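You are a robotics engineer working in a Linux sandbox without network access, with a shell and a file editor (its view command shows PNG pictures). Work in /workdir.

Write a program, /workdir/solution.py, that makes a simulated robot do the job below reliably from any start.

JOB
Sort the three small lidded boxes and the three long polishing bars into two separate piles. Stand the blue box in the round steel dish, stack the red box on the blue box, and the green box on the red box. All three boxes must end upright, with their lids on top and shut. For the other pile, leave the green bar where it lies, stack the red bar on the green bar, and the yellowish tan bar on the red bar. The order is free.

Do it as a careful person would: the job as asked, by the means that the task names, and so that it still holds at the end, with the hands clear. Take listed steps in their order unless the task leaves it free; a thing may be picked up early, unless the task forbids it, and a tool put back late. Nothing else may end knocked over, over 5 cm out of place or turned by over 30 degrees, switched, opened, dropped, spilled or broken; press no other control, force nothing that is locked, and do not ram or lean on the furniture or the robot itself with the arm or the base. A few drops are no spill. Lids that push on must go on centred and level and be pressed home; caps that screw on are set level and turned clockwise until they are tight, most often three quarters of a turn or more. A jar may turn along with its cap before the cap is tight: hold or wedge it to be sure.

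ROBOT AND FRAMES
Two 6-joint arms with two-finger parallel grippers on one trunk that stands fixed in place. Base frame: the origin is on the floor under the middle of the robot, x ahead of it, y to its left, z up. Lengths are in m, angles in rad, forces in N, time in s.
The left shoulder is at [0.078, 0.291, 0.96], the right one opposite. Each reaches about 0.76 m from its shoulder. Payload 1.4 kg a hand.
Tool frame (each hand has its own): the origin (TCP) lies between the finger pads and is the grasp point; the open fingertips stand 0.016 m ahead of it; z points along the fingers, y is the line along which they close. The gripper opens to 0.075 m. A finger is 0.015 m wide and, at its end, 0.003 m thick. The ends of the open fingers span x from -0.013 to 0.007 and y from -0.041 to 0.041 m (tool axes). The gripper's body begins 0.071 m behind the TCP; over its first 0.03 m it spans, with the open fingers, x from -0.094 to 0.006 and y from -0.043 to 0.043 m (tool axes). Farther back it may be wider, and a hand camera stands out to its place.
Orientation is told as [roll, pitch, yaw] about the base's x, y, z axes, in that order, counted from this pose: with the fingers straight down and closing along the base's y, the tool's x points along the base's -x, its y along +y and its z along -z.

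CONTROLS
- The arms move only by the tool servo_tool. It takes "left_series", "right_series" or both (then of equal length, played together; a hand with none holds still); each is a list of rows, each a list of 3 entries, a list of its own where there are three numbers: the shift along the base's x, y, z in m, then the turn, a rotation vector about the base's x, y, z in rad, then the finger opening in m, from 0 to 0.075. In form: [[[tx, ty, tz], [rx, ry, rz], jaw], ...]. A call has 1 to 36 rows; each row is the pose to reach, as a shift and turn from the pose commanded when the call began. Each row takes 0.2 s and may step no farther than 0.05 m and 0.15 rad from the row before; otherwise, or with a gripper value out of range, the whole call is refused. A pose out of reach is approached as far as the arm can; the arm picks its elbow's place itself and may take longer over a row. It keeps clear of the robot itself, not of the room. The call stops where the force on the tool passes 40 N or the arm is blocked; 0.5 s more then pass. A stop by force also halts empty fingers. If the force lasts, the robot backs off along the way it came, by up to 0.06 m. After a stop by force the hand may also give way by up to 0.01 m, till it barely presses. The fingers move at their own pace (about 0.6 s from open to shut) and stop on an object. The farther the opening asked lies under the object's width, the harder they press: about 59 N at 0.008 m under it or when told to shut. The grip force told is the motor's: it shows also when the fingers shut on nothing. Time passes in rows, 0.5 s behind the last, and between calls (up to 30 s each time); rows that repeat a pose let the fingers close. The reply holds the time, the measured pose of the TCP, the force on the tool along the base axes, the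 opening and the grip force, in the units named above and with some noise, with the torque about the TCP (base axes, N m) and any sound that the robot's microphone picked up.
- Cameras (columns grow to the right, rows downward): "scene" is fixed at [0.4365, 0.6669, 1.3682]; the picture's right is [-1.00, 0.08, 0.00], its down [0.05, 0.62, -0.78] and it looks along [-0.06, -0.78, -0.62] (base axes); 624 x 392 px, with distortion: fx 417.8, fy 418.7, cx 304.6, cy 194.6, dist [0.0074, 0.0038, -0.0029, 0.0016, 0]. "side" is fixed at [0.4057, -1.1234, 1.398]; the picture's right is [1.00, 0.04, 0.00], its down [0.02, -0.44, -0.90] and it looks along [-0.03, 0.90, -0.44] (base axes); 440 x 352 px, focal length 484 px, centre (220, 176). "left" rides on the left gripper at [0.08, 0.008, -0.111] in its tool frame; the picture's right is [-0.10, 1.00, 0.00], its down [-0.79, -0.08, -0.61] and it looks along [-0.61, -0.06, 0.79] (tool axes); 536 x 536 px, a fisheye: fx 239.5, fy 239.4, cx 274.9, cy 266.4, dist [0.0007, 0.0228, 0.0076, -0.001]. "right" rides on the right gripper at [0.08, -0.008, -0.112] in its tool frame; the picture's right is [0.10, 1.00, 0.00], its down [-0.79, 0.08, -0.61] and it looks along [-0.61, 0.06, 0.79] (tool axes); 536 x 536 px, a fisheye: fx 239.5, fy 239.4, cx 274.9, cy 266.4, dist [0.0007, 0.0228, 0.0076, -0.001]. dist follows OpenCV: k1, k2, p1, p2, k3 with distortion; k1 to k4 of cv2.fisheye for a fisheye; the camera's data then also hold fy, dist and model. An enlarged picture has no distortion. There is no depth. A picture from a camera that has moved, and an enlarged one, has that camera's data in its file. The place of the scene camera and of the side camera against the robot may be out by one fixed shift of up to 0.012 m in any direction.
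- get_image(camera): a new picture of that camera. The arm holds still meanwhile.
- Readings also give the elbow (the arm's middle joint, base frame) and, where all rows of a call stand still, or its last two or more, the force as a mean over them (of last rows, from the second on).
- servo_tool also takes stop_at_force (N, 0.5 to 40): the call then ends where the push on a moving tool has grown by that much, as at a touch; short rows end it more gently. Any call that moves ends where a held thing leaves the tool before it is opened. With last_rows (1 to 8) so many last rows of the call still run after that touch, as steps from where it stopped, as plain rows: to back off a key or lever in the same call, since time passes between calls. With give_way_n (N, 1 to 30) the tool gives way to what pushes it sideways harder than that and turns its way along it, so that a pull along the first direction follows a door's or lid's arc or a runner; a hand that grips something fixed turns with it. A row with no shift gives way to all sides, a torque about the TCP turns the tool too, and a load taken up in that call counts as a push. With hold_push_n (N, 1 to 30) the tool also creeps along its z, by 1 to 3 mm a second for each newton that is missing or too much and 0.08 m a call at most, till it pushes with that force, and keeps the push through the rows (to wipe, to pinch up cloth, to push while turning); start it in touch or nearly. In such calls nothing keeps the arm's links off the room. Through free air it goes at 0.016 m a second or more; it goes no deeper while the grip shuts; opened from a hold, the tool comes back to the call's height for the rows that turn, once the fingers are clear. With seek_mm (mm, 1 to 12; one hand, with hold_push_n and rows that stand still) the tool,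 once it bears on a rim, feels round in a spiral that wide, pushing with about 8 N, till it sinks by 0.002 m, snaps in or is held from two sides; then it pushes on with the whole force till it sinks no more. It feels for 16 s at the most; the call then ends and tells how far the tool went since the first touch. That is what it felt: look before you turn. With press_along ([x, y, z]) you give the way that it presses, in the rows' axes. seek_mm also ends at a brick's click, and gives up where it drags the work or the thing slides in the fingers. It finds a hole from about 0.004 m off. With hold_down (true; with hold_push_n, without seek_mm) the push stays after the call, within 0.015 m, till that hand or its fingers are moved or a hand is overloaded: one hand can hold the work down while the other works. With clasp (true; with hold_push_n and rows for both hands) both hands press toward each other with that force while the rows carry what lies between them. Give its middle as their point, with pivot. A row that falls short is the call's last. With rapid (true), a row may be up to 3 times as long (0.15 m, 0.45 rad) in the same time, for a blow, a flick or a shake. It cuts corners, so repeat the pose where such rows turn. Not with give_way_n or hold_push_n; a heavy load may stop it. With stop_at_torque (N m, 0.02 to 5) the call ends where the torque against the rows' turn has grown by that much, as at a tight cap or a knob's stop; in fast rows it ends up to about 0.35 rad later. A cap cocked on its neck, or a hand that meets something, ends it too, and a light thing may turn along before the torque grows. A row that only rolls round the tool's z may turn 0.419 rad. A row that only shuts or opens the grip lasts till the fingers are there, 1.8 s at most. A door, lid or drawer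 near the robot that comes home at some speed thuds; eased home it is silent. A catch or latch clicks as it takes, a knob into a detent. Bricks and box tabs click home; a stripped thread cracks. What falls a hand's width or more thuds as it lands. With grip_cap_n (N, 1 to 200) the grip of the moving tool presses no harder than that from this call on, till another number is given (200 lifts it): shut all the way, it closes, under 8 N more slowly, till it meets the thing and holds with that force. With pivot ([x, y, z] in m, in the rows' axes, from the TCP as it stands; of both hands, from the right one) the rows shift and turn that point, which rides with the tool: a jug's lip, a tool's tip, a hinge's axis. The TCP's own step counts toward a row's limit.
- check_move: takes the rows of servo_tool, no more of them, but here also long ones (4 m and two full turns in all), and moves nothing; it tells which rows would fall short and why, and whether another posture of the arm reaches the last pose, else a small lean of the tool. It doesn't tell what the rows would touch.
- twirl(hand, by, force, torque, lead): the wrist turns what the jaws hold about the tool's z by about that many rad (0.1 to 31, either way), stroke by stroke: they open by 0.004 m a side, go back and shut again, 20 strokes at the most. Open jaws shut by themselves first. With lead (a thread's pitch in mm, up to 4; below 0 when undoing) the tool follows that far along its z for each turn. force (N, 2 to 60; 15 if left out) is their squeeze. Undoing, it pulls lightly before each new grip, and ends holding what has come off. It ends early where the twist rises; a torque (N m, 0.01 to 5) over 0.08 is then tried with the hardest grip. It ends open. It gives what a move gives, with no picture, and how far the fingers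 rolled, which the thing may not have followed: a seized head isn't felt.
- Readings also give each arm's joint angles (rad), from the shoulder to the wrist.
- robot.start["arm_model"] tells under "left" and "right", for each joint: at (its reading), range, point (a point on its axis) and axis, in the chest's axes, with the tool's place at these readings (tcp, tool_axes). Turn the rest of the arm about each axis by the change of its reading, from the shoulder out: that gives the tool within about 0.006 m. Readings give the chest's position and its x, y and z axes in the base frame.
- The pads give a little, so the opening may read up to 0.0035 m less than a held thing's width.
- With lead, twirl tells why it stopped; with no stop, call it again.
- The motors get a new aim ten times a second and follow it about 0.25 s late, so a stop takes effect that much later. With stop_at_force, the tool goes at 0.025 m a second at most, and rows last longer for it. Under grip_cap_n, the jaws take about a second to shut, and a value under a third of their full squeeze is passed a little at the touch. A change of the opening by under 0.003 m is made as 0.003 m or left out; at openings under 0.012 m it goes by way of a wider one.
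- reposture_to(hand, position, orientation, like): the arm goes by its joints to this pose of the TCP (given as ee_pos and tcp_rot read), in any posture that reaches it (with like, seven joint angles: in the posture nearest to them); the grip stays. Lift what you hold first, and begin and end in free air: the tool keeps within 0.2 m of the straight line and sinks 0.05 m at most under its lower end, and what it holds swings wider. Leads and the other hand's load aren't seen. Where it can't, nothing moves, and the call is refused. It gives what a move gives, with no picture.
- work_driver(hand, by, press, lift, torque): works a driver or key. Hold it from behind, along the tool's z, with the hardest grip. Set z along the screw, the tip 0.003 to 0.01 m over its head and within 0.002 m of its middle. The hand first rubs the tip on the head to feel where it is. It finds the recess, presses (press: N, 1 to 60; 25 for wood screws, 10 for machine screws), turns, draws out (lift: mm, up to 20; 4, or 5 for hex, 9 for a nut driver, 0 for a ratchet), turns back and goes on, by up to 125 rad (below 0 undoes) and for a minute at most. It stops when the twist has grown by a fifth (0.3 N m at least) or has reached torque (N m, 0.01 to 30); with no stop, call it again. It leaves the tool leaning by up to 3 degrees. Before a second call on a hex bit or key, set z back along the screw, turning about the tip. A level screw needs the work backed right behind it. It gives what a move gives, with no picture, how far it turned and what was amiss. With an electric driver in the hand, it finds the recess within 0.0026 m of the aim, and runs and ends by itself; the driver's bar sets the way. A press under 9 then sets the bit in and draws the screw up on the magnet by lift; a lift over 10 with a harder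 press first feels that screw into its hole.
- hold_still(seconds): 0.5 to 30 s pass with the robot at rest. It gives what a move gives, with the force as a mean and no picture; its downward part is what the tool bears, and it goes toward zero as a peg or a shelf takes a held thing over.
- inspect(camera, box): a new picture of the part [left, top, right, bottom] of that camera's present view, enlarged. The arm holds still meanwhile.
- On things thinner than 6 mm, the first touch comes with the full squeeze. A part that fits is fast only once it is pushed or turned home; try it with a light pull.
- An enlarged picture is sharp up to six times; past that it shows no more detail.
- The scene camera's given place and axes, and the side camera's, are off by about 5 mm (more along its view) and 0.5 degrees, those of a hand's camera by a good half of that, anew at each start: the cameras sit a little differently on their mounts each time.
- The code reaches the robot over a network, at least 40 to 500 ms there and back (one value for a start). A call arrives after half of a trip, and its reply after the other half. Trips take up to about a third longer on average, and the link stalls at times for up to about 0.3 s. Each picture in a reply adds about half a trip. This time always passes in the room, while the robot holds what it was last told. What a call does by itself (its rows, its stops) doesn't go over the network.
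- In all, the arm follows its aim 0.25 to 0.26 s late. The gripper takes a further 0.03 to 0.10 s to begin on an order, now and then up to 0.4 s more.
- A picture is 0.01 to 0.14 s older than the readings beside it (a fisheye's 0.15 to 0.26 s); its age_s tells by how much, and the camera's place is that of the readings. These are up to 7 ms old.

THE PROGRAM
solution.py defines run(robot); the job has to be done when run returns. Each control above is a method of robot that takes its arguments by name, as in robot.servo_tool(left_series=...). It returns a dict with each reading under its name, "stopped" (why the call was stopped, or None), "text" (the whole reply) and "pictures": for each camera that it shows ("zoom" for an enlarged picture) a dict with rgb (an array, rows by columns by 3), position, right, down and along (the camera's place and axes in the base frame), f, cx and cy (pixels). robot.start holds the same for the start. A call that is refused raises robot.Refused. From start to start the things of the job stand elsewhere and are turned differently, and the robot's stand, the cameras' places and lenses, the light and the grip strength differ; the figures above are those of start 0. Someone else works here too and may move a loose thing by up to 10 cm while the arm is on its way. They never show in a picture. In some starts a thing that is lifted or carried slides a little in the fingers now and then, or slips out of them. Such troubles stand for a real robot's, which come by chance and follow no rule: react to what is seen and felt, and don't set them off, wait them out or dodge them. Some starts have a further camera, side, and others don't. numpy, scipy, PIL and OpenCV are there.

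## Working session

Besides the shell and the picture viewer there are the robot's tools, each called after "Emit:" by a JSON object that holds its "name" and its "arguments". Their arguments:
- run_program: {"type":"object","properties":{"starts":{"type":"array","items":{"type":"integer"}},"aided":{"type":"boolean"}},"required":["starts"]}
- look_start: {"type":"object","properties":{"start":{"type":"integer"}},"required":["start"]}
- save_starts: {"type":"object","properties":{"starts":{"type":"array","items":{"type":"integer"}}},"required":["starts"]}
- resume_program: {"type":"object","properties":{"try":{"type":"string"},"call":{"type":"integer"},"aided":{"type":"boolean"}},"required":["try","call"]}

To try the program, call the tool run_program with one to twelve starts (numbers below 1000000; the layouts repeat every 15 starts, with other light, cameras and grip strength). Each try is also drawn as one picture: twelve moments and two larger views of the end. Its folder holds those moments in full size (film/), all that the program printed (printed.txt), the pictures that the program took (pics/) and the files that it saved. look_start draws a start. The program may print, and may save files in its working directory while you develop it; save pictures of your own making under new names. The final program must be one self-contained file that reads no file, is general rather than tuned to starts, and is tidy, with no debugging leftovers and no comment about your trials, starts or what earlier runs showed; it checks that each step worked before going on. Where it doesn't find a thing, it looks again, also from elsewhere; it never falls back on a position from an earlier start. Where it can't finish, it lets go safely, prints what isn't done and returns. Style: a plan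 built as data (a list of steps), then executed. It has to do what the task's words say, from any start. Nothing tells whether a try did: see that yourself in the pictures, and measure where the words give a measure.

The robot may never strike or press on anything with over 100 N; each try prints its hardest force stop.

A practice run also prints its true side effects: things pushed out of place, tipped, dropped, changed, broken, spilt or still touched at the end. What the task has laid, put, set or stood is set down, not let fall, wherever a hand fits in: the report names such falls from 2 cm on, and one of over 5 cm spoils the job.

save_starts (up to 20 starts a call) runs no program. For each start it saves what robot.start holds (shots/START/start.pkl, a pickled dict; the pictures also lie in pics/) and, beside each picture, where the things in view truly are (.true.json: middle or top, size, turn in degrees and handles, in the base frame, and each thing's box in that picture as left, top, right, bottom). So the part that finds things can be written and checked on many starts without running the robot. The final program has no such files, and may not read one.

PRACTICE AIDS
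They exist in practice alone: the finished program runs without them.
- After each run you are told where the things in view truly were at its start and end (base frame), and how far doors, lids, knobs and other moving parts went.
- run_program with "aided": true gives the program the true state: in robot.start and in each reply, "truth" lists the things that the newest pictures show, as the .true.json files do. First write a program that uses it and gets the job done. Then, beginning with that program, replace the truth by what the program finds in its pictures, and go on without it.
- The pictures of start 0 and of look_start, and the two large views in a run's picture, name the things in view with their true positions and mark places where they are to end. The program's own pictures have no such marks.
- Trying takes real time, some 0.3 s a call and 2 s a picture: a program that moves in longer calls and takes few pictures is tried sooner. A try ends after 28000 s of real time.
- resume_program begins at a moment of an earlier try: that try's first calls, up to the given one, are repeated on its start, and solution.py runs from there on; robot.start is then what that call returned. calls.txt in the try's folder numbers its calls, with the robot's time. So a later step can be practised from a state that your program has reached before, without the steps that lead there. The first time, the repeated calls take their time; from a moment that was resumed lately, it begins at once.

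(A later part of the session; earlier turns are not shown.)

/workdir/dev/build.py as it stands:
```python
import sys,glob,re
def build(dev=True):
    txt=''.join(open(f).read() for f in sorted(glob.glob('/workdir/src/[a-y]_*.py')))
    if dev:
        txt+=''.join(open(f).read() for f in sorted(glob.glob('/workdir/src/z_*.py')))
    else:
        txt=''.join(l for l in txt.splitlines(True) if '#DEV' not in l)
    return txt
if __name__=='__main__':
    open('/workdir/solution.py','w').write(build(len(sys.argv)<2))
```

```bash
cd /workdir; cat src/c_plan.py; cat src/z_dev.py
```

```text
# ---------------------------------------------------------------- the things, and how to take and set them

@dataclass(eq=False)
class Shape:
    half: np.ndarray       # half of its size along its own x, y and z; the fingers close along y
    cloud: np.ndarray      # points whose outline is the thing's outline
    period: float          # the turn after which the outline is the same again
    seat: float            # the height over its foot at which it bears another thing

    @property
    def rim(self):
        """How far it stands up over its seat."""
        return 2 * self.half[2] - self.seat


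BOX = Shape(np.array([0.027, 0.027, 0.021]), rounded_block((0.027, 0.027, 0.02), 0.006) - 0.001 * UP, np.pi / 2, 0.037)
BAR = Shape(np.array([0.055, 0.015, 0.012]), rounded_block((0.055, 0.015, 0.012), 0.002), np.pi, 0.024)
DISH = Shape(np.array([0.075, 0.075, 0.021]), circle(0.0745, 0.021), 0.1, 0.014)
SPOT = Shape(np.zeros(3), np.zeros((0, 3)), np.pi, 0.0)       # a free place on the bench
SHELF = pose((0.0, 0.0, 0.7)), np.array([0.165, 0.44, 0.167])     # the robot's own mounting plate


@dataclass(eq=False)
class Thing:
    name: str
    colour: str
    shape: Shape
    pose: np.ndarray = None
    on: "Thing" = None     # what it stands on, None for the bench
    clasp: float = 0.0     # above 0 where a box's clasp and hinge were seen on its x sides, below 0 on its y sides
    centred: bool = False      # whether it was seen to stand on the middle of that
    measured: bool = False     # whether its pose comes from a close look
    doubtful: bool = False     # whether it has been lost from sight since
    slid: bool = False         # whether it has slid in the fingers, which can drag a lid ajar
    missed_at: list = field(default_factory=list)      # where it was looked for in vain

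    @property
    def lowest(self):
        return self if self.on is None else self.on.lowest

    @property
    def foot(self):
        return BENCH_Z if self.on is None else self.on.foot + self.on.shape.seat

    @property
    def level(self):
        return self.foot + self.shape.half[2]

    @property
    def yaw(self):
        return np.arctan2(self.pose[1, 0], self.pose[0, 0])

    @property
    def cloud(self):
        return apply(self.pose, self.shape.cloud)

    def offset(self, place):
        """How far a pose is from its middle, along its own x and y."""
        return np.abs((place - self.pose)[:3, 3] @ self.pose[:3, :2])

    def put(self, place):
        """Takes a new pose, in that one of its like-looking turns which is nearest to the old."""
        turned = np.arctan2(place[1, 0], place[0, 0]) - self.yaw
        period = self.shape.period
        turned = 0.0 if self.shape is DISH else (turned + period / 2) % period - period / 2
        self.pose = pose([*place[:2, 3], self.level], turn((self.yaw + turned) * UP))

    def distance(self, points):
        if self.shape is not DISH:
            return block_distance(points, self.pose, self.shape.half + [0.002, 0.002, 0])
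        x, y, z = np.moveaxis(points - self.pose[:3, 3], -1, 0)
        wall = np.clip(z, -0.021, 0.021)
        return np.hypot(np.hypot(x, y) - (0.068 + wall / 3), z - wall) - 0.002


def block_distance(points, place, half):
    beyond = np.abs(apply(np.linalg.inv(place), points)) - half
    return np.linalg.norm(np.maximum(beyond, 0), axis=-1) + np.minimum(beyond.max(-1), 0)


def clearance(poses, points, obstacles):
    """For each pose of the hand, the least distance of these points on it from the things and the robot's plate."""
    placed = np.einsum("nij,pj->npi", poses[:, :3, :3], points) + poses[:, None, :3, 3]
    gaps = [thing.distance(placed) for thing in obstacles] + [block_distance(placed, *SHELF)]
    return np.min(gaps, axis=(0, 2))


def room(poses, opening, obstacles):
    """Like clearance, for the whole hand; all but the fingertips has to keep farther off."""
    tips = np.concatenate(fingers(FINGER_TIP, opening))
    rest = np.concatenate([*hand_parts(opening)[2:], HAND_CAMERA])
    lowest = (poses[:, 2, :3] @ rest.T).min(1) + poses[:, 2, 3] - BENCH_Z
    return np.minimum(clearance(poses, tips, obstacles), 0.5 * np.minimum(clearance(poses, rest, obstacles), lowest - 0.01))


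def headroom(poses, points, obstacles):
    """The least height of these points on the hand over anything that they come near."""
    placed = (np.einsum("nij,pj->npi", poses[:, :3, :3], points) + poses[:, None, :3, 3]).reshape(-1, 3)
    gaps = [placed[:, 2] - BENCH_Z, block_distance(placed, *SHELF)]
    for thing in obstacles:
        near = thing.distance(placed * [1, 1, 0] + (thing.level + thing.shape.half[2]) * UP) < 0.045
        gaps.append(placed[near, 2] - thing.level - thing.shape.half[2])
    return np.concatenate(gaps).min()


TIP_GAP = 0.004        # the fingertips end this far above the foot of what they hold
LOOKOUT = 0.085        # the hand looks at its work from this much higher
REGRASP_COST = 1.5


@dataclass
class Grasp:
    arm: Arm
    hold: np.ndarray       # the tool's pose in the thing's frame
    opening: float
    cost: float


def holds(thing):
    """Every way to hold a thing by two opposite sides: (tool pose in its frame, opening, cost)."""
    for quarter in range(0, 4, 1 if thing.shape is BOX else 2):
        on_clasp = thing.shape is BOX and (thing.clasp > 0 if quarter % 2 else thing.clasp < 0)
        for pitch in np.radians([-15, 0, 10, 20, 25, 30, 35, 40]):
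            rotation = turn(quarter * np.pi / 2 * UP) @ turn([0, -pitch, 0]) @ FINGERS_DOWN
            height = TIP_GAP - thing.shape.half[2] - (FINGER_TIP @ rotation[2]).min()
            place = -0.006 * rotation[:, 2] * [1, 1, 0] + height * UP
            for play, cost in ((0.016, 0.0), (0.010, 1.2)):
                opening = min(2 * thing.shape.half[1] + play + 0.005 * on_clasp, 0.075)
                yield pose(place, rotation), opening, cost + 1.5 * on_clasp + 0.3 * abs(pitch - 0.3)


def goals(thing, support):
    """Every way to stand a thing on the middle of its support: its poses, and what each costs for being askew."""
    angles = np.radians(np.arange(0, 360, 15))
    place = [*support.pose[:2, 3], support.foot + support.shape.seat + thing.shape.half[2]]
    period = support.shape.period
    askew = np.abs((angles + period / 2) % period - period / 2) * (support.shape is not DISH)
    return np.array([pose(place, turn((support.yaw + angle) * UP)) for angle in angles]), 2 * askew + 0.3 * (askew > 0.01)


def station_cost(arm, poses, hover, opening, obstacles):
    """What it costs to come down on each of these tool poses from so much higher: infinite out of reach or without room."""
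    margin = np.minimum(arm.margin(poses), arm.margin(raised(poses, hover)))
    cost = np.full(len(poses), np.inf)
    reached = margin > 0.02
    if reached.any():
        gap = room(poses[reached], opening, obstacles)
        cost[reached] = np.where(gap > 0.001, 3 * ramp(-gap, -0.014, 0) ** 2 + 2 * ramp(-margin[reached], -0.3, 0) ** 2, np.inf)
    return cost


def best_goal(arm, hold, opening, thing, support, things):
    """The cheapest pose to set a thing down in with this hold on it, and its cost."""
    places, askew = goals(thing, support)
    others = [other for other in things if other not in (thing, support) or other.shape is DISH]
    cost = askew + station_cost(arm, places @ hold, support.shape.rim + 0.015, opening - 0.004, others)
    return places[cost.argmin()], cost.min()


def grasps(arms, thing, support, things):
    """The holds with which an arm can both take the thing and set it on its support, the best first."""
    found = []
    for arm, (hold, opening, cost) in itertools.product(arms, holds(thing)):
        others = [other for other in things if other is not thing and (other is not thing.on or other.shape is DISH)]
        cost += station_cost(arm, (thing.pose @ hold)[None], LOOKOUT - 0.02, opening, others)[0]
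        if np.isfinite(cost):
            cost += best_goal(arm, hold, opening, thing, support, things)[1]
        if np.isfinite(cost):
            found.append(Grasp(arm, hold, opening, cost))
    return sorted(found, key=lambda grasp: grasp.cost)


def least_cost(arms, thing, support, things):
    return min((grasp.cost for grasp in grasps(arms, thing, support, things)), default=np.inf)


def way_round(arms, thing, support, things, places):
    """A spot, at one of these places, where it pays to set the thing down and take it anew; None if there is none."""
    others = [other for other in things if other is not thing]
    best, least = None, least_cost(arms, thing, support, things) - REGRASP_COST
    for place, yaw in itertools.product(places, np.radians(np.arange(0, 180, 30))):
        spot = Thing("bench", "", SPOT, pose([*place[:2, 3], BENCH_Z], turn(yaw * UP)))
        there = replace(thing, pose=raised(spot.pose, thing.shape.half[2]), on=None)
        if least > 0 and all(apart(other.pose, place) > 0.05 and other.distance(there.cloud).min() > 0.02 for other in others):
            cost = least_cost(arms, thing, spot, things)
            cost += least_cost(arms, there, support, others) if cost < least else 0
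            if cost < least:
                best, least = spot, cost
    return best


# ---- development only
import pickle, time
DEV = dict(n=0, fits=[], truth={}, clock=0, quiet=True, lines=[])

def dev_truth(th):
    T = {}
    for t in th or []:
        n = t['name']
        if n.endswith('bar'):
            T[('green' if 'green' in n else 'red' if 'red' in n else 'tan') + ' bar'] = (np.array(t['centre']), t['yaw'] + 90, t['tilt'])
        elif n == 'steel parts dish': T['dish'] = (np.array(t['centre']), 0, t['tilt'])
        elif n.endswith('box lid'):
            bs = [b for b in th if b['name'] == 'ring box']
            if not bs: continue
            b = min(bs, key=lambda b: np.linalg.norm(np.array(b['centre']) + [0, 0, .021] - t['centre']))
            if np.linalg.norm(np.array(b['centre']) - t['centre']) > 0.05: continue
            T[n.split()[0] + ' box'] = ((np.array(t['centre']) * 22 + np.array(b['centre']) * 20) / 42, b['yaw'], b['tilt'], t.get('now'))
    return T

def dev_start(robot):
    DEV['robot'] = robot
    DEV['t0'] = time.time()
    for name in ('get_image', 'inspect'):
        def wrap(f):
            def g(**kw):
                r = f(**kw)
                DEV['truth'] = dev_truth(r.get('truth'))
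                DEV['n'] += 1
                return r
            return g
        setattr(robot, name, wrap(getattr(robot, name)))

def dev_log(*a):
    line = '[%.0f #%d] ' % (DEV['clock'], DEV['n']) + ' '.join(str(x) for x in a).replace('array', '').replace('np.float64', '').replace('np.float32', '')
    DEV['lines'].append(line)
    with open('log.txt', 'a') as f: f.write(line + '\n')

def dev_call(arm, rows):
    r = arm.reading
    DEV['clock'] = r.get('clock', 0)
    with open('moves.txt', 'a') as f:
        f.write('%.1f %s rows %d last %s pos %s F %s w %.4f gf %.0f lag %s %s\n' % (DEV['clock'], arm.name, len(rows), (np.array(rows[-1][0]) * 1000).round(1), r[arm.name + '_ee_pos'], r[arm.name + '_contact_force'], arm.width, r[arm.name + '_gripper_force'], (arm.trail[:, 1:4] * 1000).round().ravel(), r['stopped'] or ''))
    DEV.setdefault('calls', []).append(dict(arm=arm.name, clock=DEV['clock'], rows=rows, q=r[arm.name + '_joint angles'], mine=arm._joints(), pos=r[arm.name + '_ee_pos'], rot=r[arm.name + '_tcp_rot'], F=r[arm.name + '_contact_force'], text=r['text'][:300]))
    extra = [l for l in r['text'].splitlines() if any(k in l.lower() for k in ('sound', 'thud', 'click', 'short', 'stopped', 'left the'))]
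    if extra or r['stopped']: dev_log('  !', r['stopped'], extra)

def dev_sent(arm, wanted):
    shift, twist = difference(arm.kinematics.tool_at(wanted[-1]), arm.as_read(arm.tool))
    DEV['calls'][-1].update(lag=arm._lag(), miss=shift, twist=twist, wanted=wanted[-1], trail=arm.trail.copy())

def dev_fit(view, colour, cloud, guess, slack, now, points, outward, error, good, seen, rest):
    if view.picture.get('dist') is not None or 'robot' not in DEV: return
    im = np.ascontiguousarray(view.picture['rgb']).copy()
    im[view.hidden > 0] = im[view.hidden > 0] // 2 + np.array([40, 0, 40], np.uint8)
    for p, q, g, s in zip(view.project(points), view.project(points + error[:, None] * outward), good, seen):
        cv2.circle(im, tuple(int(v) for v in p.round()), 1, (255, 255, 255), -1)
        if s: cv2.circle(im, tuple(int(v) for v in q.round()), 2, (0, 255, 0) if g else (255, 0, 255), 1)
    name = 'fit_%03d_%d_%s' % (DEV['n'], len(DEV['fits']), colour)
    cv2.imwrite(name + '.jpg', im[..., ::-1], [cv2.IMWRITE_JPEG_QUALITY, 80])
    pic = {k: v for k, v in view.picture.items() if k != 'rgb'}
    DEV['fits'].append(dict(name=name, n=DEV['n'], pic=pic, origin=view.origin, axes=view.axes, cast=view.cast, hidden=cv2.imencode('.png', view.hidden)[1], colour=colour, cloud=cloud, guess=guess, slack=slack, now=now, truth=DEV['truth']))

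def dev_measure(arm, thing, quality, share):
    t = DEV['truth'].get(thing.name)
    err = '' if t is None else 'err %s yaw %.1f' % (((thing.pose[:3, 3] - t[0]) * 1000).round(1), (np.degrees(thing.yaw) - t[1] + 45) % 90 - 45)
    dev_log('measure', thing.name, thing.pose[:2, 3].round(4), 'yaw %.0f q %.2f share %.2f lean' % (np.degrees(thing.yaw), quality, share), np.degrees(turn_of(arm.lean)).round(1), 'sag %.1f' % (arm.sag * 1000), err)

def dev_hold(job, arm, guess, seen, quality, share):
    shift, twist = difference(guess, seen)
    t = DEV['truth'].get(job.load.thing.name)
    R = arm.tool[:3, :3]
    err = '' if t is None else 'err %s tilt %.1f true %s' % (((seen[:3, 3] - t[0]) * 1000).round(1), np.degrees(np.arccos(min(abs(seen[2, 2]), 1))), t[2:])
    dev_log('hold', job.load.thing.name, 'q %.2f ends %.2f change(tool)' % (quality, share), (R.T @ shift * 1000).round(1), np.degrees(R.T @ twist).round(1), 'y %.1f' % (apply(np.linalg.inv(arm.tool), seen[:3, 3])[1] * 1000), err)

def dev_touch(job, arm, end, depth):
    t = None
    dev_log('  touch', depth * 1000, ((arm.tool - end)[:3, 3] * 1000).round(1), arm.reading[arm.name + '_contact_force'], '' if t is None else (t[0].round(4), t[2]))

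def dev_end():
    pickle.dump(DEV['calls'], open('calls.pkl', 'wb'))
    pickle.dump(DEV['fits'], open('fits.pkl', 'wb'))
    DEV['robot'].inspect(camera='scene', box=[120, 90, 400, 330])
    print('clock', DEV['clock'], 'pictures', DEV['n'], 'real', round(time.time() - DEV['t0']))
```

```bash
cd /workdir; python dev/build.py; python -c "import ast;ast.parse(open('solution.py').read())"; cp -r src dev/src_v3
```

```text
(no output)
```

Emit:
{"name": "run_program", "arguments": {"starts": [23,4,43,33,34,35,37,38,40,44,45,46], "aided": true}}

```text
start 23: the program ran to its end; ended at 474 s after 229 calls; force stops 0; side effects: none; picture: runs/019_start23/film.png
truly, at the start (base frame, m): ring box middle [0.401, -0.015, 0.77], turned 67.0 degrees; steel parts dish middle [0.582, 0.019, 0.781], turned -3.0 degrees; ring box middle [0.456, 0.153, 0.77], turned -23.0 degrees; blue ring box lid middle [0.401, -0.015, 0.791], turned to -0.0 degrees (shut 0.0, open 95.0); ring box middle [0.507, 0.316, 0.77], turned -53.0 degrees; red ring box lid middle [0.456, 0.153, 0.791], turned to -0.0 degrees (shut 0.0, open 95.0); red rouge bar middle [0.43, -0.1, 0.772], turned 90.0 degrees; green compound bar middle [0.554, -0.21, 0.772], turned 31.0 degrees; new tan compound bar middle [0.407, -0.192, 0.772], turned -68.0 degrees; green ring box lid middle [0.507, 0.316, 0.791], turned to -0.0 degrees (shut 0.0, open 95.0); mid-size patterned cast silver ring middle [0.67, 0.278, 0.77], turned 174.0 degrees; small cast silver signet ring middle [0.666, 0.316, 0.768], turned -119.0 degrees; casting dish middle [0.685, 0.3, 0.769], turned 94.0 degrees; small narrow plain cast silver ring middle [0.704, 0.268, 0.768], turned -27.0 degrees; mid-size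 cast silver signet ring middle [0.703, 0.301, 0.769], turned 40.0 degrees; large wide plain cast silver ring middle [0.698, 0.333, 0.769], turned 107.0 degrees
truly, at the end (base frame, m): ring box middle [0.58, 0.018, 0.784], turned 78.0 degrees; steel parts dish middle [0.582, 0.019, 0.781], turned -3.0 degrees; ring box middle [0.587, 0.016, 0.821], turned -103.0 degrees; blue ring box lid middle [0.581, 0.018, 0.805], turned to -0.0 degrees (shut 0.0, open 95.0); ring box middle [0.593, 0.015, 0.858], turned -103.0 degrees; red ring box lid middle [0.587, 0.016, 0.842], turned to -0.0 degrees (shut 0.0, open 95.0); red rouge bar middle [0.553, -0.21, 0.796], turned 31.0 degrees; green compound bar middle [0.554, -0.21, 0.772], turned 31.0 degrees; new tan compound bar middle [0.555, -0.214, 0.82], turned -149.0 degrees
truly, parts that move: blue ring box lid turns from 0 (shut) to 95 (open) degrees: -0 at the start, -0 to 1.3 on the way, -0 at the end; red ring box lid turns from 0 (shut) to 95 (open) degrees: -0 at the start, -0 to 1.7 on the way, -0 at the end; green ring box lid turns from 0 (shut) to 95 (open) degrees: -0 at the start, -0 to -0 on the way, -0 at the end; sanding spindle turns from 0 (shut) to 360 (open) degrees: 0 at the start, 0 to 0 on the way, 0 at the end
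clock 471.8 pictures 81 real 343

start 4: the program ran to its end; ended at 364 s after 243 calls; force stops 0; side effects: none; picture: runs/019_start4/film.png
truly, at the start (base frame, m): ring box middle [0.343, 0.034, 0.77], turned -59.0 degrees; steel parts dish middle [0.53, 0.125, 0.781], turned -3.0 degrees; ring box middle [0.391, 0.153, 0.77], turned -82.0 degrees; blue ring box lid middle [0.343, 0.034, 0.791], turned to -0.0 degrees (shut 0.0, open 95.0); ring box middle [0.508, 0.266, 0.77], turned 18.0 degrees; red ring box lid middle [0.391, 0.153, 0.791], turned to -0.0 degrees (shut 0.0, open 95.0); red rouge bar middle [0.38, -0.05, 0.772], turned 90.0 degrees; green compound bar middle [0.538, -0.053, 0.772], turned -67.0 degrees; new tan compound bar middle [0.355, -0.115, 0.772], turned 111.0 degrees; green ring box lid middle [0.508, 0.266, 0.791], turned to -0.0 degrees (shut 0.0, open 95.0); mid-size patterned cast silver ring middle [0.62, 0.328, 0.77], turned 174.0 degrees; small cast silver signet ring middle [0.616, 0.366, 0.768], turned -119.0 degrees; casting dish middle [0.635, 0.35, 0.769], turned 94.0 degrees; small narrow plain cast silver ring middle [0.654, 0.318, 0.768], turned -27.0 degrees; mid-size cast silver signet ring middle [0.653, 0.351, 0.769], turned 40.0 degrees; large wide plain cast silver ring middle [0.648, 0.383, 0.769], turned 107.0 degrees
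truly, at the end (base frame, m): ring box middle [0.53, 0.125, 0.784], turned -121.0 degrees; steel parts dish middle [0.53, 0.125, 0.781], turned -3.0 degrees; ring box middle [0.534, 0.124, 0.821], turned -121.0 degrees; blue ring box lid middle [0.529, 0.125, 0.805], turned to -0.0 degrees (shut 0.0, open 95.0); ring box middle [0.532, 0.125, 0.858], turned 60.0 degrees; red ring box lid middle [0.533, 0.124, 0.842], turned to -0.0 degrees (shut 0.0, open 95.0); red rouge bar middle [0.535, -0.053, 0.796], turned 114.0 degrees; green compound bar middle [0.538, -0.053, 0.772], turned -67.0 degrees; new tan compound bar middle [0.537, -0.054, 0.82], turned 113.0 degrees
truly, parts that move: blue ring box lid turns from 0 (shut) to 95 (open) degrees: -0 at the start, -0 to 0.8 on the way, -0 at the end; red ring box lid turns from 0 (shut) to 95 (open) degrees: -0 at the start, -0 to -0 on the way, -0 at the end; green ring box lid turns from 0 (shut) to 95 (open) degrees: -0 at the start, -0 to -0 on the way, -0 at the end; outlet switch turns from -12 (shut) to 12 (open) degrees: 12 at the start, 12 to 12 on the way, 12 at the end; sanding spindle turns from 0 (shut) to 360 (open) degrees: 0 at the start, 0 to 0 on the way, 0 at the end
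Stacking the blue box: lost sight of the blue box.
clock 363.1 pictures 83 real 312

start 43: the program ran to its end; ended at 339 s after 199 calls; force stops 0; side effects: none; picture: runs/019_start43/film.png
truly, at the start (base frame, m): ring box middle [0.298, -0.04, 0.77], turned -145.0 degrees; steel parts dish middle [0.48, -0.01, 0.781], turned 90.0 degrees; ring box middle [0.321, 0.14, 0.77], turned -80.0 degrees; blue ring box lid middle [0.298, -0.04, 0.791], turned to -0.0 degrees (shut 0.0, open 95.0); ring box middle [0.396, 0.226, 0.77], turned -133.0 degrees; red ring box lid middle [0.321, 0.14, 0.791], turned to -0.0 degrees (shut 0.0, open 95.0); red rouge bar middle [0.356, -0.148, 0.772], turned 1.0 degrees; green compound bar middle [0.478, -0.22, 0.772], turned -112.0 degrees; new tan compound bar middle [0.399, -0.358, 0.772], turned -132.0 degrees; green ring box lid middle [0.396, 0.226, 0.791], turned to -0.0 degrees (shut 0.0, open 95.0); mid-size patterned cast silver ring middle [0.57, 0.228, 0.77], turned 174.0 degrees; small cast silver signet ring middle [0.566, 0.266, 0.768], turned -119.0 degrees; small narrow plain cast silver ring middle [0.604, 0.218, 0.768], turned -27.0 degrees; casting dish middle [0.585, 0.25, 0.769], turned 94.0 degrees; mid-size cast silver signet ring middle [0.603, 0.251, 0.769], turned 40.0 degrees; red polishing mop middle [0.665, 0.056, 0.769], turned 90.0 degrees
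truly, at the end (base frame, m): ring box middle [0.48, -0.01, 0.784], turned 90.0 degrees; steel parts dish middle [0.48, -0.01, 0.781], turned 90.0 degrees; ring box middle [0.482, -0.01, 0.821], turned 179.0 degrees; blue ring box lid middle [0.48, -0.01, 0.805], turned to -0.0 degrees (shut 0.0, open 95.0); ring box middle [0.482, -0.013, 0.858], turned -91.0 degrees; red ring box lid middle [0.482, -0.009, 0.842], turned to -0.0 degrees (shut 0.0, open 95.0); red rouge bar middle [0.477, -0.22, 0.796], turned -111.0 degrees; green compound bar middle [0.478, -0.22, 0.772], turned -112.0 degrees; new tan compound bar middle [0.475, -0.223, 0.82], turned -112.0 degrees
truly, parts that move: blue ring box lid turns from 0 (shut) to 95 (open) degrees: -0 at the start, -0 to -0 on the way, -0 at the end; red ring box lid turns from 0 (shut) to 95 (open) degrees: -0 at the start, -0 to -0 on the way, -0 at the end; green ring box lid turns from 0 (shut) to 95 (open) degrees: -0 at the start, -0 to -0 on the way, -0 at the end; sanding spindle turns from 0 (shut) to 360 (open) degrees: 0 at the start, 0 to 0 on the way, 0 at the end
clock 338.6 pictures 70 real 272

start 33: the program ran to its end; ended at 325 s after 210 calls; force stops 0; side effects: none; picture: runs/019_start33/film.png
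truly, at the start (base frame, m): ring box middle [0.351, -0.023, 0.77], turned -112.0 degrees; steel parts dish middle [0.525, 0.04, 0.781], turned -94.0 degrees; ring box middle [0.392, 0.164, 0.77], turned 86.0 degrees; blue ring box lid middle [0.351, -0.023, 0.791], turned to -0.0 degrees (shut 0.0, open 95.0); ring box middle [0.445, 0.251, 0.77], turned -109.0 degrees; red ring box lid middle [0.392, 0.164, 0.791], turned to -0.0 degrees (shut 0.0, open 95.0); red rouge bar middle [0.354, -0.12, 0.772], turned 100.0 degrees; green compound bar middle [0.505, -0.142, 0.772], turned 63.0 degrees; new tan compound bar middle [0.461, -0.314, 0.772], turned -31.0 degrees; green ring box lid middle [0.445, 0.251, 0.791], turned to -0.0 degrees (shut 0.0, open 95.0); mid-size patterned cast silver ring middle [0.62, 0.278, 0.77], turned 174.0 degrees; small cast silver signet ring middle [0.616, 0.316, 0.768], turned -119.0 degrees; casting dish middle [0.635, 0.3, 0.769], turned 94.0 degrees; small narrow plain cast silver ring middle [0.654, 0.268, 0.768], turned -27.0 degrees; mid-size cast silver signet ring middle [0.653, 0.301, 0.769], turned 40.0 degrees; large wide plain cast silver ring middle [0.648, 0.333, 0.769], turned 107.0 degrees
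truly, at the end (base frame, m): ring box middle [0.53, 0.043, 0.784], turned -45.0 degrees; steel parts dish middle [0.525, 0.04, 0.781], turned -94.0 degrees; ring box middle [0.537, 0.041, 0.821], turned 46.0 degrees; blue ring box lid middle [0.53, 0.042, 0.805], turned to -0.0 degrees (shut 0.0, open 95.0); ring box middle [0.54, 0.04, 0.858], turned -134.0 degrees; red ring box lid middle [0.537, 0.041, 0.842], turned to -0.0 degrees (shut 0.0, open 95.0); red rouge bar middle [0.504, -0.142, 0.796], turned 63.0 degrees; green compound bar middle [0.505, -0.142, 0.772], turned 63.0 degrees; new tan compound bar middle [0.509, -0.144, 0.82], turned -117.0 degrees
truly, parts that move: blue ring box lid turns from 0 (shut) to 95 (open) degrees: -0 at the start, -0 to -0 on the way, -0 at the end; red ring box lid turns from 0 (shut) to 95 (open) degrees: -0 at the start, -0 to -0 on the way, -0 at the end; green ring box lid turns from 0 (shut) to 95 (open) degrees: -0 at the start, -0 to 0.1 on the way, -0 at the end; sanding spindle turns from 0 (shut) to 360 (open) degrees: 0 at the start, 0 to 0 on the way, 0 at the end
clock 325.0 pictures 74 real 277

start 34: the program ran to its end; ended at 345 s after 216 calls; force stops 0; side effects: none; picture: runs/019_start34/film.png
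truly, at the start (base frame, m): ring box middle [0.343, 0.034, 0.77], turned -59.0 degrees; steel parts dish middle [0.53, 0.125, 0.781], turned -3.0 degrees; ring box middle [0.391, 0.153, 0.77], turned -82.0 degrees; blue ring box lid middle [0.343, 0.034, 0.791], turned to -0.0 degrees (shut 0.0, open 95.0); ring box middle [0.508, 0.266, 0.77], turned 18.0 degrees; red ring box lid middle [0.391, 0.153, 0.791], turned to -0.0 degrees (shut 0.0, open 95.0); red rouge bar middle [0.38, -0.05, 0.772], turned 90.0 degrees; green compound bar middle [0.538, -0.053, 0.772], turned -67.0 degrees; new tan compound bar middle [0.355, -0.115, 0.772], turned 111.0 degrees; green ring box lid middle [0.508, 0.266, 0.791], turned to -0.0 degrees (shut 0.0, open 95.0); mid-size patterned cast silver ring middle [0.62, 0.328, 0.77], turned 174.0 degrees; small cast silver signet ring middle [0.616, 0.366, 0.768], turned -119.0 degrees; casting dish middle [0.635, 0.35, 0.769], turned 94.0 degrees; small narrow plain cast silver ring middle [0.654, 0.318, 0.768], turned -27.0 degrees; mid-size cast silver signet ring middle [0.653, 0.351, 0.769], turned 40.0 degrees; large wide plain cast silver ring middle [0.648, 0.383, 0.769], turned 107.0 degrees
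truly, at the end (base frame, m): ring box middle [0.531, 0.126, 0.784], turned -122.0 degrees; steel parts dish middle [0.53, 0.125, 0.781], turned -3.0 degrees; ring box middle [0.532, 0.128, 0.821], turned -121.0 degrees; blue ring box lid middle [0.531, 0.127, 0.805], turned to -0.0 degrees (shut 0.0, open 95.0); ring box middle [0.531, 0.125, 0.858], turned 59.0 degrees; red ring box lid middle [0.532, 0.128, 0.842], turned to -0.0 degrees (shut 0.0, open 95.0); red rouge bar middle [0.534, -0.054, 0.796], turned 114.0 degrees; green compound bar middle [0.538, -0.053, 0.772], turned -67.0 degrees; new tan compound bar middle [0.534, -0.053, 0.82], turned 114.0 degrees
truly, parts that move: blue ring box lid turns from 0 (shut) to 95 (open) degrees: -0 at the start, -0 to -0 on the way, -0 at the end; red ring box lid turns from 0 (shut) to 95 (open) degrees: -0 at the start, -0 to -0 on the way, -0 at the end; green ring box lid turns from 0 (shut) to 95 (open) degrees: -0 at the start, -0 to -0 on the way, -0 at the end; outlet switch turns from -12 (shut) to 12 (open) degrees: 12 at the start, 12 to 12 on the way, 12 at the end; sanding spindle turns from 0 (shut) to 360 (open) degrees: 0 at the start, 0 to 0 on the way, 0 at the end
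clock 344.2 pictures 77 real 293

start 35: the program ran to its end; ended at 366 s after 208 calls; force stops 0; side effects: none; picture: runs/019_start35/film.png
truly, at the start (base frame, m): ring box middle [0.379, 0.008, 0.77], turned -111.0 degrees; steel parts dish middle [0.559, 0.042, 0.781], turned -90.0 degrees; ring box middle [0.416, 0.13, 0.77], turned -48.0 degrees; blue ring box lid middle [0.379, 0.008, 0.791], turned to -0.0 degrees (shut 0.0, open 95.0); ring box middle [0.558, 0.195, 0.77], turned 19.0 degrees; red ring box lid middle [0.416, 0.13, 0.791], turned to -0.0 degrees (shut 0.0, open 95.0); red rouge bar middle [0.421, -0.121, 0.772], turned -51.0 degrees; green compound bar middle [0.55, -0.194, 0.772], turned 102.0 degrees; new tan compound bar middle [0.422, -0.297, 0.772], turned 31.0 degrees; green ring box lid middle [0.558, 0.195, 0.791], turned to -0.0 degrees (shut 0.0, open 95.0); mid-size patterned cast silver ring middle [0.67, 0.278, 0.77], turned 174.0 degrees
truly, at the end (base frame, m): ring box middle [0.556, 0.044, 0.784], turned -106.0 degrees; steel parts dish middle [0.559, 0.042, 0.781], turned -90.0 degrees; ring box middle [0.56, 0.044, 0.821], turned -105.0 degrees; blue ring box lid middle [0.555, 0.044, 0.805], turned to -0.0 degrees (shut 0.0, open 95.0); ring box middle [0.56, 0.043, 0.858], turned 76.0 degrees; red ring box lid middle [0.559, 0.044, 0.842], turned to -0.0 degrees (shut 0.0, open 95.0); red rouge bar middle [0.547, -0.195, 0.796], turned -78.0 degrees; green compound bar middle [0.55, -0.194, 0.772], turned 102.0 degrees; new tan compound bar middle [0.546, -0.195, 0.82], turned 101.0 degrees
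truly, parts that move: blue ring box lid turns from 0 (shut) to 95 (open) degrees: -0 at the start, -0 to -0 on the way, -0 at the end; red ring box lid turns from 0 (shut) to 95 (open) degrees: -0 at the start, -0 to -0 on the way, -0 at the end; green ring box lid turns from 0 (shut) to 95 (open) degrees: -0 at the start, -0 to -0 on the way, -0 at the end; sanding spindle turns from 0 (shut) to 360 (open) degrees: 0 at the start, 0 to 0 on the way, 0 at the end
clock 365.2 pictures 74 real 290

start 37: the program ran to its end; ended at 349 s after 206 calls; force stops 0; side effects: none; picture: runs/019_start37/film.png
truly, at the start (base frame, m): ring box middle [0.296, 0.013, 0.77], turned -96.0 degrees; steel parts dish middle [0.473, 0.057, 0.781], turned -89.0 degrees; ring box middle [0.336, 0.184, 0.77], turned 127.0 degrees; blue ring box lid middle [0.296, 0.013, 0.791], turned to -0.0 degrees (shut 0.0, open 95.0); ring box middle [0.379, 0.268, 0.77], turned 84.0 degrees; red ring box lid middle [0.336, 0.184, 0.791], turned to -0.0 degrees (shut 0.0, open 95.0); red rouge bar middle [0.354, -0.118, 0.772], turned 110.0 degrees; green compound bar middle [0.475, -0.12, 0.772], turned -29.0 degrees; new tan compound bar middle [0.424, -0.235, 0.772], turned -81.0 degrees; green ring box lid middle [0.379, 0.268, 0.791], turned to -0.0 degrees (shut 0.0, open 95.0); mid-size patterned cast silver ring middle [0.57, 0.278, 0.77], turned 174.0 degrees; small cast silver signet ring middle [0.566, 0.316, 0.768], turned -119.0 degrees; small narrow plain cast silver ring middle [0.604, 0.268, 0.768], turned -27.0 degrees; casting dish middle [0.585, 0.3, 0.769], turned 94.0 degrees; mid-size cast silver signet ring middle [0.603, 0.301, 0.769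], turned 40.0 degrees; large wide plain cast silver ring middle [0.598, 0.333, 0.769], turned 107.0 degrees
truly, at the end (base frame, m): ring box middle [0.472, 0.055, 0.784], turned -14.0 degrees; steel parts dish middle [0.473, 0.057, 0.781], turned -89.0 degrees; ring box middle [0.469, 0.057, 0.821], turned -14.0 degrees; blue ring box lid middle [0.472, 0.055, 0.805], turned to -0.0 degrees (shut 0.0, open 95.0); ring box middle [0.473, 0.059, 0.858], turned 165.0 degrees; red ring box lid middle [0.469, 0.057, 0.842], turned to -0.0 degrees (shut 0.0, open 95.0); red rouge bar middle [0.476, -0.121, 0.796], turned 150.0 degrees; green compound bar middle [0.475, -0.12, 0.772], turned -29.0 degrees; new tan compound bar middle [0.477, -0.117, 0.82], turned -30.0 degrees
truly, parts that move: blue ring box lid turns from 0 (shut) to 95 (open) degrees: -0 at the start, -0 to -0 on the way, -0 at the end; red ring box lid turns from 0 (shut) to 95 (open) degrees: -0 at the start, -0 to -0 on the way, -0 at the end; green ring box lid turns from 0 (shut) to 95 (open) degrees: -0 at the start, -0 to -0 on the way, -0 at the end; sanding spindle turns from 0 (shut) to 360 (open) degrees: 0 at the start, 0 to 0 on the way, 0 at the end
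Stacking the blue box: lost sight of the blue box.
clock 348.2 pictures 77 real 290

start 38: the program ran to its end; ended at 378 s after 232 calls; force stops 0; side effects: none; picture: runs/019_start38/film.png
truly, at the start (base frame, m): ring box middle [0.401, -0.015, 0.77], turned 67.0 degrees; steel parts dish middle [0.582, 0.019, 0.781], turned -3.0 degrees; ring box middle [0.456, 0.153, 0.77], turned -23.0 degrees; blue ring box lid middle [0.401, -0.015, 0.791], turned to -0.0 degrees (shut 0.0, open 95.0); ring box middle [0.507, 0.316, 0.77], turned -53.0 degrees; red ring box lid middle [0.456, 0.153, 0.791], turned to -0.0 degrees (shut 0.0, open 95.0); red rouge bar middle [0.43, -0.1, 0.772], turned 90.0 degrees; green compound bar middle [0.554, -0.21, 0.772], turned 31.0 degrees; new tan compound bar middle [0.407, -0.192, 0.772], turned -68.0 degrees; green ring box lid middle [0.507, 0.316, 0.791], turned to -0.0 degrees (shut 0.0, open 95.0)
truly, at the end (base frame, m): ring box middle [0.579, 0.018, 0.784], turned 79.0 degrees; steel parts dish middle [0.582, 0.019, 0.781], turned -3.0 degrees; ring box middle [0.584, 0.016, 0.821], turned -103.0 degrees; blue ring box lid middle [0.58, 0.018, 0.805], turned to -0.0 degrees (shut 0.0, open 95.0); ring box middle [0.588, 0.013, 0.858], turned -104.0 degrees; red ring box lid middle [0.583, 0.016, 0.842], turned to -0.0 degrees (shut 0.0, open 95.0); red rouge bar middle [0.554, -0.21, 0.796], turned 31.0 degrees; green compound bar middle [0.554, -0.21, 0.772], turned 31.0 degrees; new tan compound bar middle [0.558, -0.214, 0.82], turned -149.0 degrees
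truly, parts that move: blue ring box lid turns from 0 (shut) to 95 (open) degrees: -0 at the start, -0 to -0 on the way, -0 at the end; red ring box lid turns from 0 (shut) to 95 (open) degrees: -0 at the start, -0 to -0 on the way, -0 at the end; green ring box lid turns from 0 (shut) to 95 (open) degrees: -0 at the start, -0 to 0.1 on the way, -0 at the end; sanding spindle turns from 0 (shut) to 360 (open) degrees: 0 at the start, 0 to 0 on the way, 0 at the end; table drawer slides from 0 (shut) to 330 (open) mm: 92 at the start, 92 to 92 on the way, 92 at the end
Stacking the red box: lost sight of the red box.
clock 377.4 pictures 86 real 311

start 40: the program ran to its end; ended at 325 s after 206 calls; force stops 0; side effects: none; picture: runs/019_start40/film.png
truly, at the start (base frame, m): ring box middle [0.397, -0.035, 0.77], turned 10.0 degrees; steel parts dish middle [0.58, -0.01, 0.781], turned 90.0 degrees; ring box middle [0.429, 0.072, 0.77], turned 135.0 degrees; blue ring box lid middle [0.397, -0.035, 0.791], turned to -0.0 degrees (shut 0.0, open 95.0); ring box middle [0.485, 0.164, 0.77], turned 59.0 degrees; red ring box lid middle [0.429, 0.072, 0.791], turned to -0.0 degrees (shut 0.0, open 95.0); red rouge bar middle [0.468, -0.154, 0.772], turned -169.0 degrees; green compound bar middle [0.525, -0.178, 0.772], turned 176.0 degrees; new tan compound bar middle [0.374, -0.242, 0.772], turned 172.0 degrees; green ring box lid middle [0.485, 0.164, 0.791], turned to -0.0 degrees (shut 0.0, open 95.0)
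truly, at the end (base frame, m): ring box middle [0.577, -0.011, 0.784], turned -65.0 degrees; steel parts dish middle [0.58, -0.01, 0.781], turned 90.0 degrees; ring box middle [0.58, -0.008, 0.821], turned 114.0 degrees; blue ring box lid middle [0.577, -0.011, 0.805], turned to -0.0 degrees (shut 0.0, open 95.0); ring box middle [0.58, -0.01, 0.858], turned 37.0 degrees; red ring box lid middle [0.58, -0.008, 0.842], turned to -0.0 degrees (shut 0.0, open 95.0); red rouge bar middle [0.526, -0.178, 0.796], turned -4.0 degrees; green compound bar middle [0.525, -0.178, 0.772], turned 176.0 degrees; new tan compound bar middle [0.523, -0.175, 0.82], turned 177.0 degrees
truly, parts that move: blue ring box lid turns from 0 (shut) to 95 (open) degrees: -0 at the start, -0 to -0 on the way, -0 at the end; red ring box lid turns from 0 (shut) to 95 (open) degrees: -0 at the start, -0 to -0 on the way, -0 at the end; green ring box lid turns from 0 (shut) to 95 (open) degrees: -0 at the start, -0 to -0 on the way, -0 at the end; sanding spindle turns from 0 (shut) to 360 (open) degrees: 0 at the start, 0 to 0 on the way, 0 at the end
Stacking the blue box: lost sight of the blue box.
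clock 324.4 pictures 73 real 276

start 44: the program ran to its end; ended at 341 s after 198 calls; force stops 0; side effects: none; picture: runs/019_start44/film.png
truly, at the start (base frame, m): ring box middle [0.334, 0.045, 0.77], turned 62.0 degrees; steel parts dish middle [0.531, 0.105, 0.781], turned -93.0 degrees; ring box middle [0.498, 0.242, 0.77], turned 10.0 degrees; blue ring box lid middle [0.334, 0.045, 0.791], turned to -0.0 degrees (shut 0.0, open 95.0); ring box middle [0.528, 0.353, 0.77], turned 63.0 degrees; red ring box lid middle [0.498, 0.242, 0.791], turned to -0.0 degrees (shut 0.0, open 95.0); red rouge bar middle [0.392, -0.071, 0.772], turned -115.0 degrees; green compound bar middle [0.534, -0.124, 0.772], turned -105.0 degrees; new tan compound bar middle [0.399, -0.204, 0.772], turned -52.0 degrees; green ring box lid middle [0.528, 0.353, 0.791], turned to -0.0 degrees (shut 0.0, open 95.0); mid-size patterned cast silver ring middle [0.62, 0.328, 0.77], turned 174.0 degrees; small cast silver signet ring middle [0.616, 0.366, 0.768], turned -119.0 degrees; casting dish middle [0.635, 0.35, 0.769], turned 94.0 degrees; small narrow plain cast silver ring middle [0.654, 0.318, 0.768], turned -27.0 degrees; mid-size cast silver signet ring middle [0.653, 0.351, 0.769], turned 40.0 degrees; large wide plain cast silver ring middle [0.648, 0.383, 0.769], turned 107.0 degrees
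truly, at the end (base frame, m): ring box middle [0.531, 0.106, 0.784], turned 45.0 degrees; steel parts dish middle [0.531, 0.105, 0.781], turned -93.0 degrees; ring box middle [0.535, 0.105, 0.821], turned 45.0 degrees; blue ring box lid middle [0.531, 0.105, 0.805], turned to -0.0 degrees (shut 0.0, open 95.0); ring box middle [0.539, 0.102, 0.858], turned 45.0 degrees; red ring box lid middle [0.535, 0.104, 0.842], turned to -0.0 degrees (shut 0.0, open 95.0); red rouge bar middle [0.534, -0.124, 0.796], turned -105.0 degrees; green compound bar middle [0.534, -0.124, 0.772], turned -105.0 degrees; new tan compound bar middle [0.535, -0.125, 0.82], turned -105.0 degrees
truly, parts that move: blue ring box lid turns from 0 (shut) to 95 (open) degrees: -0 at the start, -0 to -0 on the way, -0 at the end; red ring box lid turns from 0 (shut) to 95 (open) degrees: -0 at the start, -0 to -0 on the way, -0 at the end; green ring box lid turns from 0 (shut) to 95 (open) degrees: -0 at the start, -0 to -0 on the way, -0 at the end; outlet switch turns from -12 (shut) to 12 (open) degrees: 12 at the start, 12 to 12 on the way, 12 at the end; sanding spindle turns from 0 (shut) to 360 (open) degrees: 0 at the start, 0 to 0 on the way, 0 at the end
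clock 340.0 pictures 68 real 280

start 45: the program ran to its end; ended at 306 s after 201 calls; force stops 0; side effects: none; picture: runs/019_start45/film.png
truly, at the start (base frame, m): ring box middle [0.409, 0.021, 0.77], turned 159.0 degrees; steel parts dish middle [0.579, 0.063, 0.781], turned 5.0 degrees; ring box middle [0.424, 0.109, 0.77], turned -23.0 degrees; blue ring box lid middle [0.409, 0.021, 0.791], turned to -0.0 degrees (shut 0.0, open 95.0); ring box middle [0.523, 0.28, 0.77], turned -85.0 degrees; red ring box lid middle [0.424, 0.109, 0.791], turned to -0.0 degrees (shut 0.0, open 95.0); red rouge bar middle [0.414, -0.073, 0.772], turned 73.0 degrees; green compound bar middle [0.571, -0.155, 0.772], turned 140.0 degrees; new tan compound bar middle [0.418, -0.336, 0.772], turned -43.0 degrees; green ring box lid middle [0.523, 0.28, 0.791], turned to -0.0 degrees (shut 0.0, open 95.0)
truly, at the end (base frame, m): ring box middle [0.578, 0.063, 0.784], turned -118.0 degrees; steel parts dish middle [0.579, 0.063, 0.781], turned 5.0 degrees; ring box middle [0.587, 0.06, 0.821], turned -116.0 degrees; blue ring box lid middle [0.578, 0.063, 0.805], turned to -0.0 degrees (shut 0.0, open 95.0); ring box middle [0.588, 0.058, 0.858], turned -117.0 degrees; red ring box lid middle [0.586, 0.06, 0.842], turned to -0.0 degrees (shut 0.0, open 95.0); red rouge bar middle [0.569, -0.156, 0.796], turned 140.0 degrees; green compound bar middle [0.571, -0.155, 0.772], turned 140.0 degrees; new tan compound bar middle [0.57, -0.154, 0.82], turned -41.0 degrees
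truly, parts that move: blue ring box lid turns from 0 (shut) to 95 (open) degrees: -0 at the start, -0 to -0 on the way, -0 at the end; red ring box lid turns from 0 (shut) to 95 (open) degrees: -0 at the start, -0 to -0 on the way, -0 at the end; green ring box lid turns from 0 (shut) to 95 (open) degrees: -0 at the start, -0 to -0 on the way, -0 at the end; sanding spindle turns from 0 (shut) to 360 (open) degrees: 0 at the start, 0 to 0 on the way, 0 at the end
clock 305.7 pictures 72 real 256

start 46: the program ran to its end; ended at 341 s after 222 calls; force stops 0; side effects: none; picture: runs/019_start46/film.png
truly, at the start (base frame, m): ring box middle [0.347, 0.046, 0.77], turned -124.0 degrees; steel parts dish middle [0.53, 0.09, 0.781], turned 90.0 degrees; ring box middle [0.369, 0.145, 0.77], turned 57.0 degrees; blue ring box lid middle [0.347, 0.046, 0.791], turned to -0.0 degrees (shut 0.0, open 95.0); ring box middle [0.42, 0.311, 0.77], turned -26.0 degrees; red ring box lid middle [0.369, 0.145, 0.791], turned to -0.0 degrees (shut 0.0, open 95.0); red rouge bar middle [0.374, -0.135, 0.772], turned -70.0 degrees; green compound bar middle [0.513, -0.043, 0.772], turned -79.0 degrees; new tan compound bar middle [0.519, -0.127, 0.772], turned -79.0 degrees; green ring box lid middle [0.42, 0.311, 0.791], turned to -0.0 degrees (shut 0.0, open 95.0); mid-size patterned cast silver ring middle [0.62, 0.328, 0.77], turned 174.0 degrees; small cast silver signet ring middle [0.616, 0.366, 0.768], turned -119.0 degrees; casting dish middle [0.635, 0.35, 0.769], turned 94.0 degrees; small narrow plain cast silver ring middle [0.654, 0.318, 0.768], turned -27.0 degrees; mid-size cast silver signet ring middle [0.653, 0.351, 0.769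], turned 40.0 degrees; large wide plain cast silver ring middle [0.648, 0.383, 0.769], turned 107.0 degrees
truly, at the end (base frame, m): ring box middle [0.53, 0.092, 0.784], turned -136.0 degrees; steel parts dish middle [0.53, 0.09, 0.781], turned 90.0 degrees; ring box middle [0.532, 0.093, 0.821], turned 45.0 degrees; blue ring box lid middle [0.53, 0.092, 0.805], turned to -0.0 degrees (shut 0.0, open 95.0); ring box middle [0.531, 0.093, 0.858], turned -135.0 degrees; red ring box lid middle [0.532, 0.092, 0.842], turned to -0.0 degrees (shut 0.0, open 95.0); red rouge bar middle [0.51, -0.044, 0.796], turned -79.0 degrees; green compound bar middle [0.513, -0.043, 0.772], turned -79.0 degrees; new tan compound bar middle [0.51, -0.042, 0.82], turned -78.0 degrees
truly, parts that move: blue ring box lid turns from 0 (shut) to 95 (open) degrees: -0 at the start, -0 to 0.1 on the way, -0 at the end; red ring box lid turns from 0 (shut) to 95 (open) degrees: -0 at the start, -0 to -0 on the way, -0 at the end; green ring box lid turns from 0 (shut) to 95 (open) degrees: -0 at the start, -0 to -0 on the way, -0 at the end; sanding spindle turns from 0 (shut) to 360 (open) degrees: 0 at the start, 0 to 0 on the way, 0 at the end; outlet switch turns from -12 (shut) to 12 (open) degrees: 12 at the start, 12 to 12 on the way, 12 at the end
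Stacking the green box: lost sight of the green box.
clock 340.2 pictures 80 real 287
```

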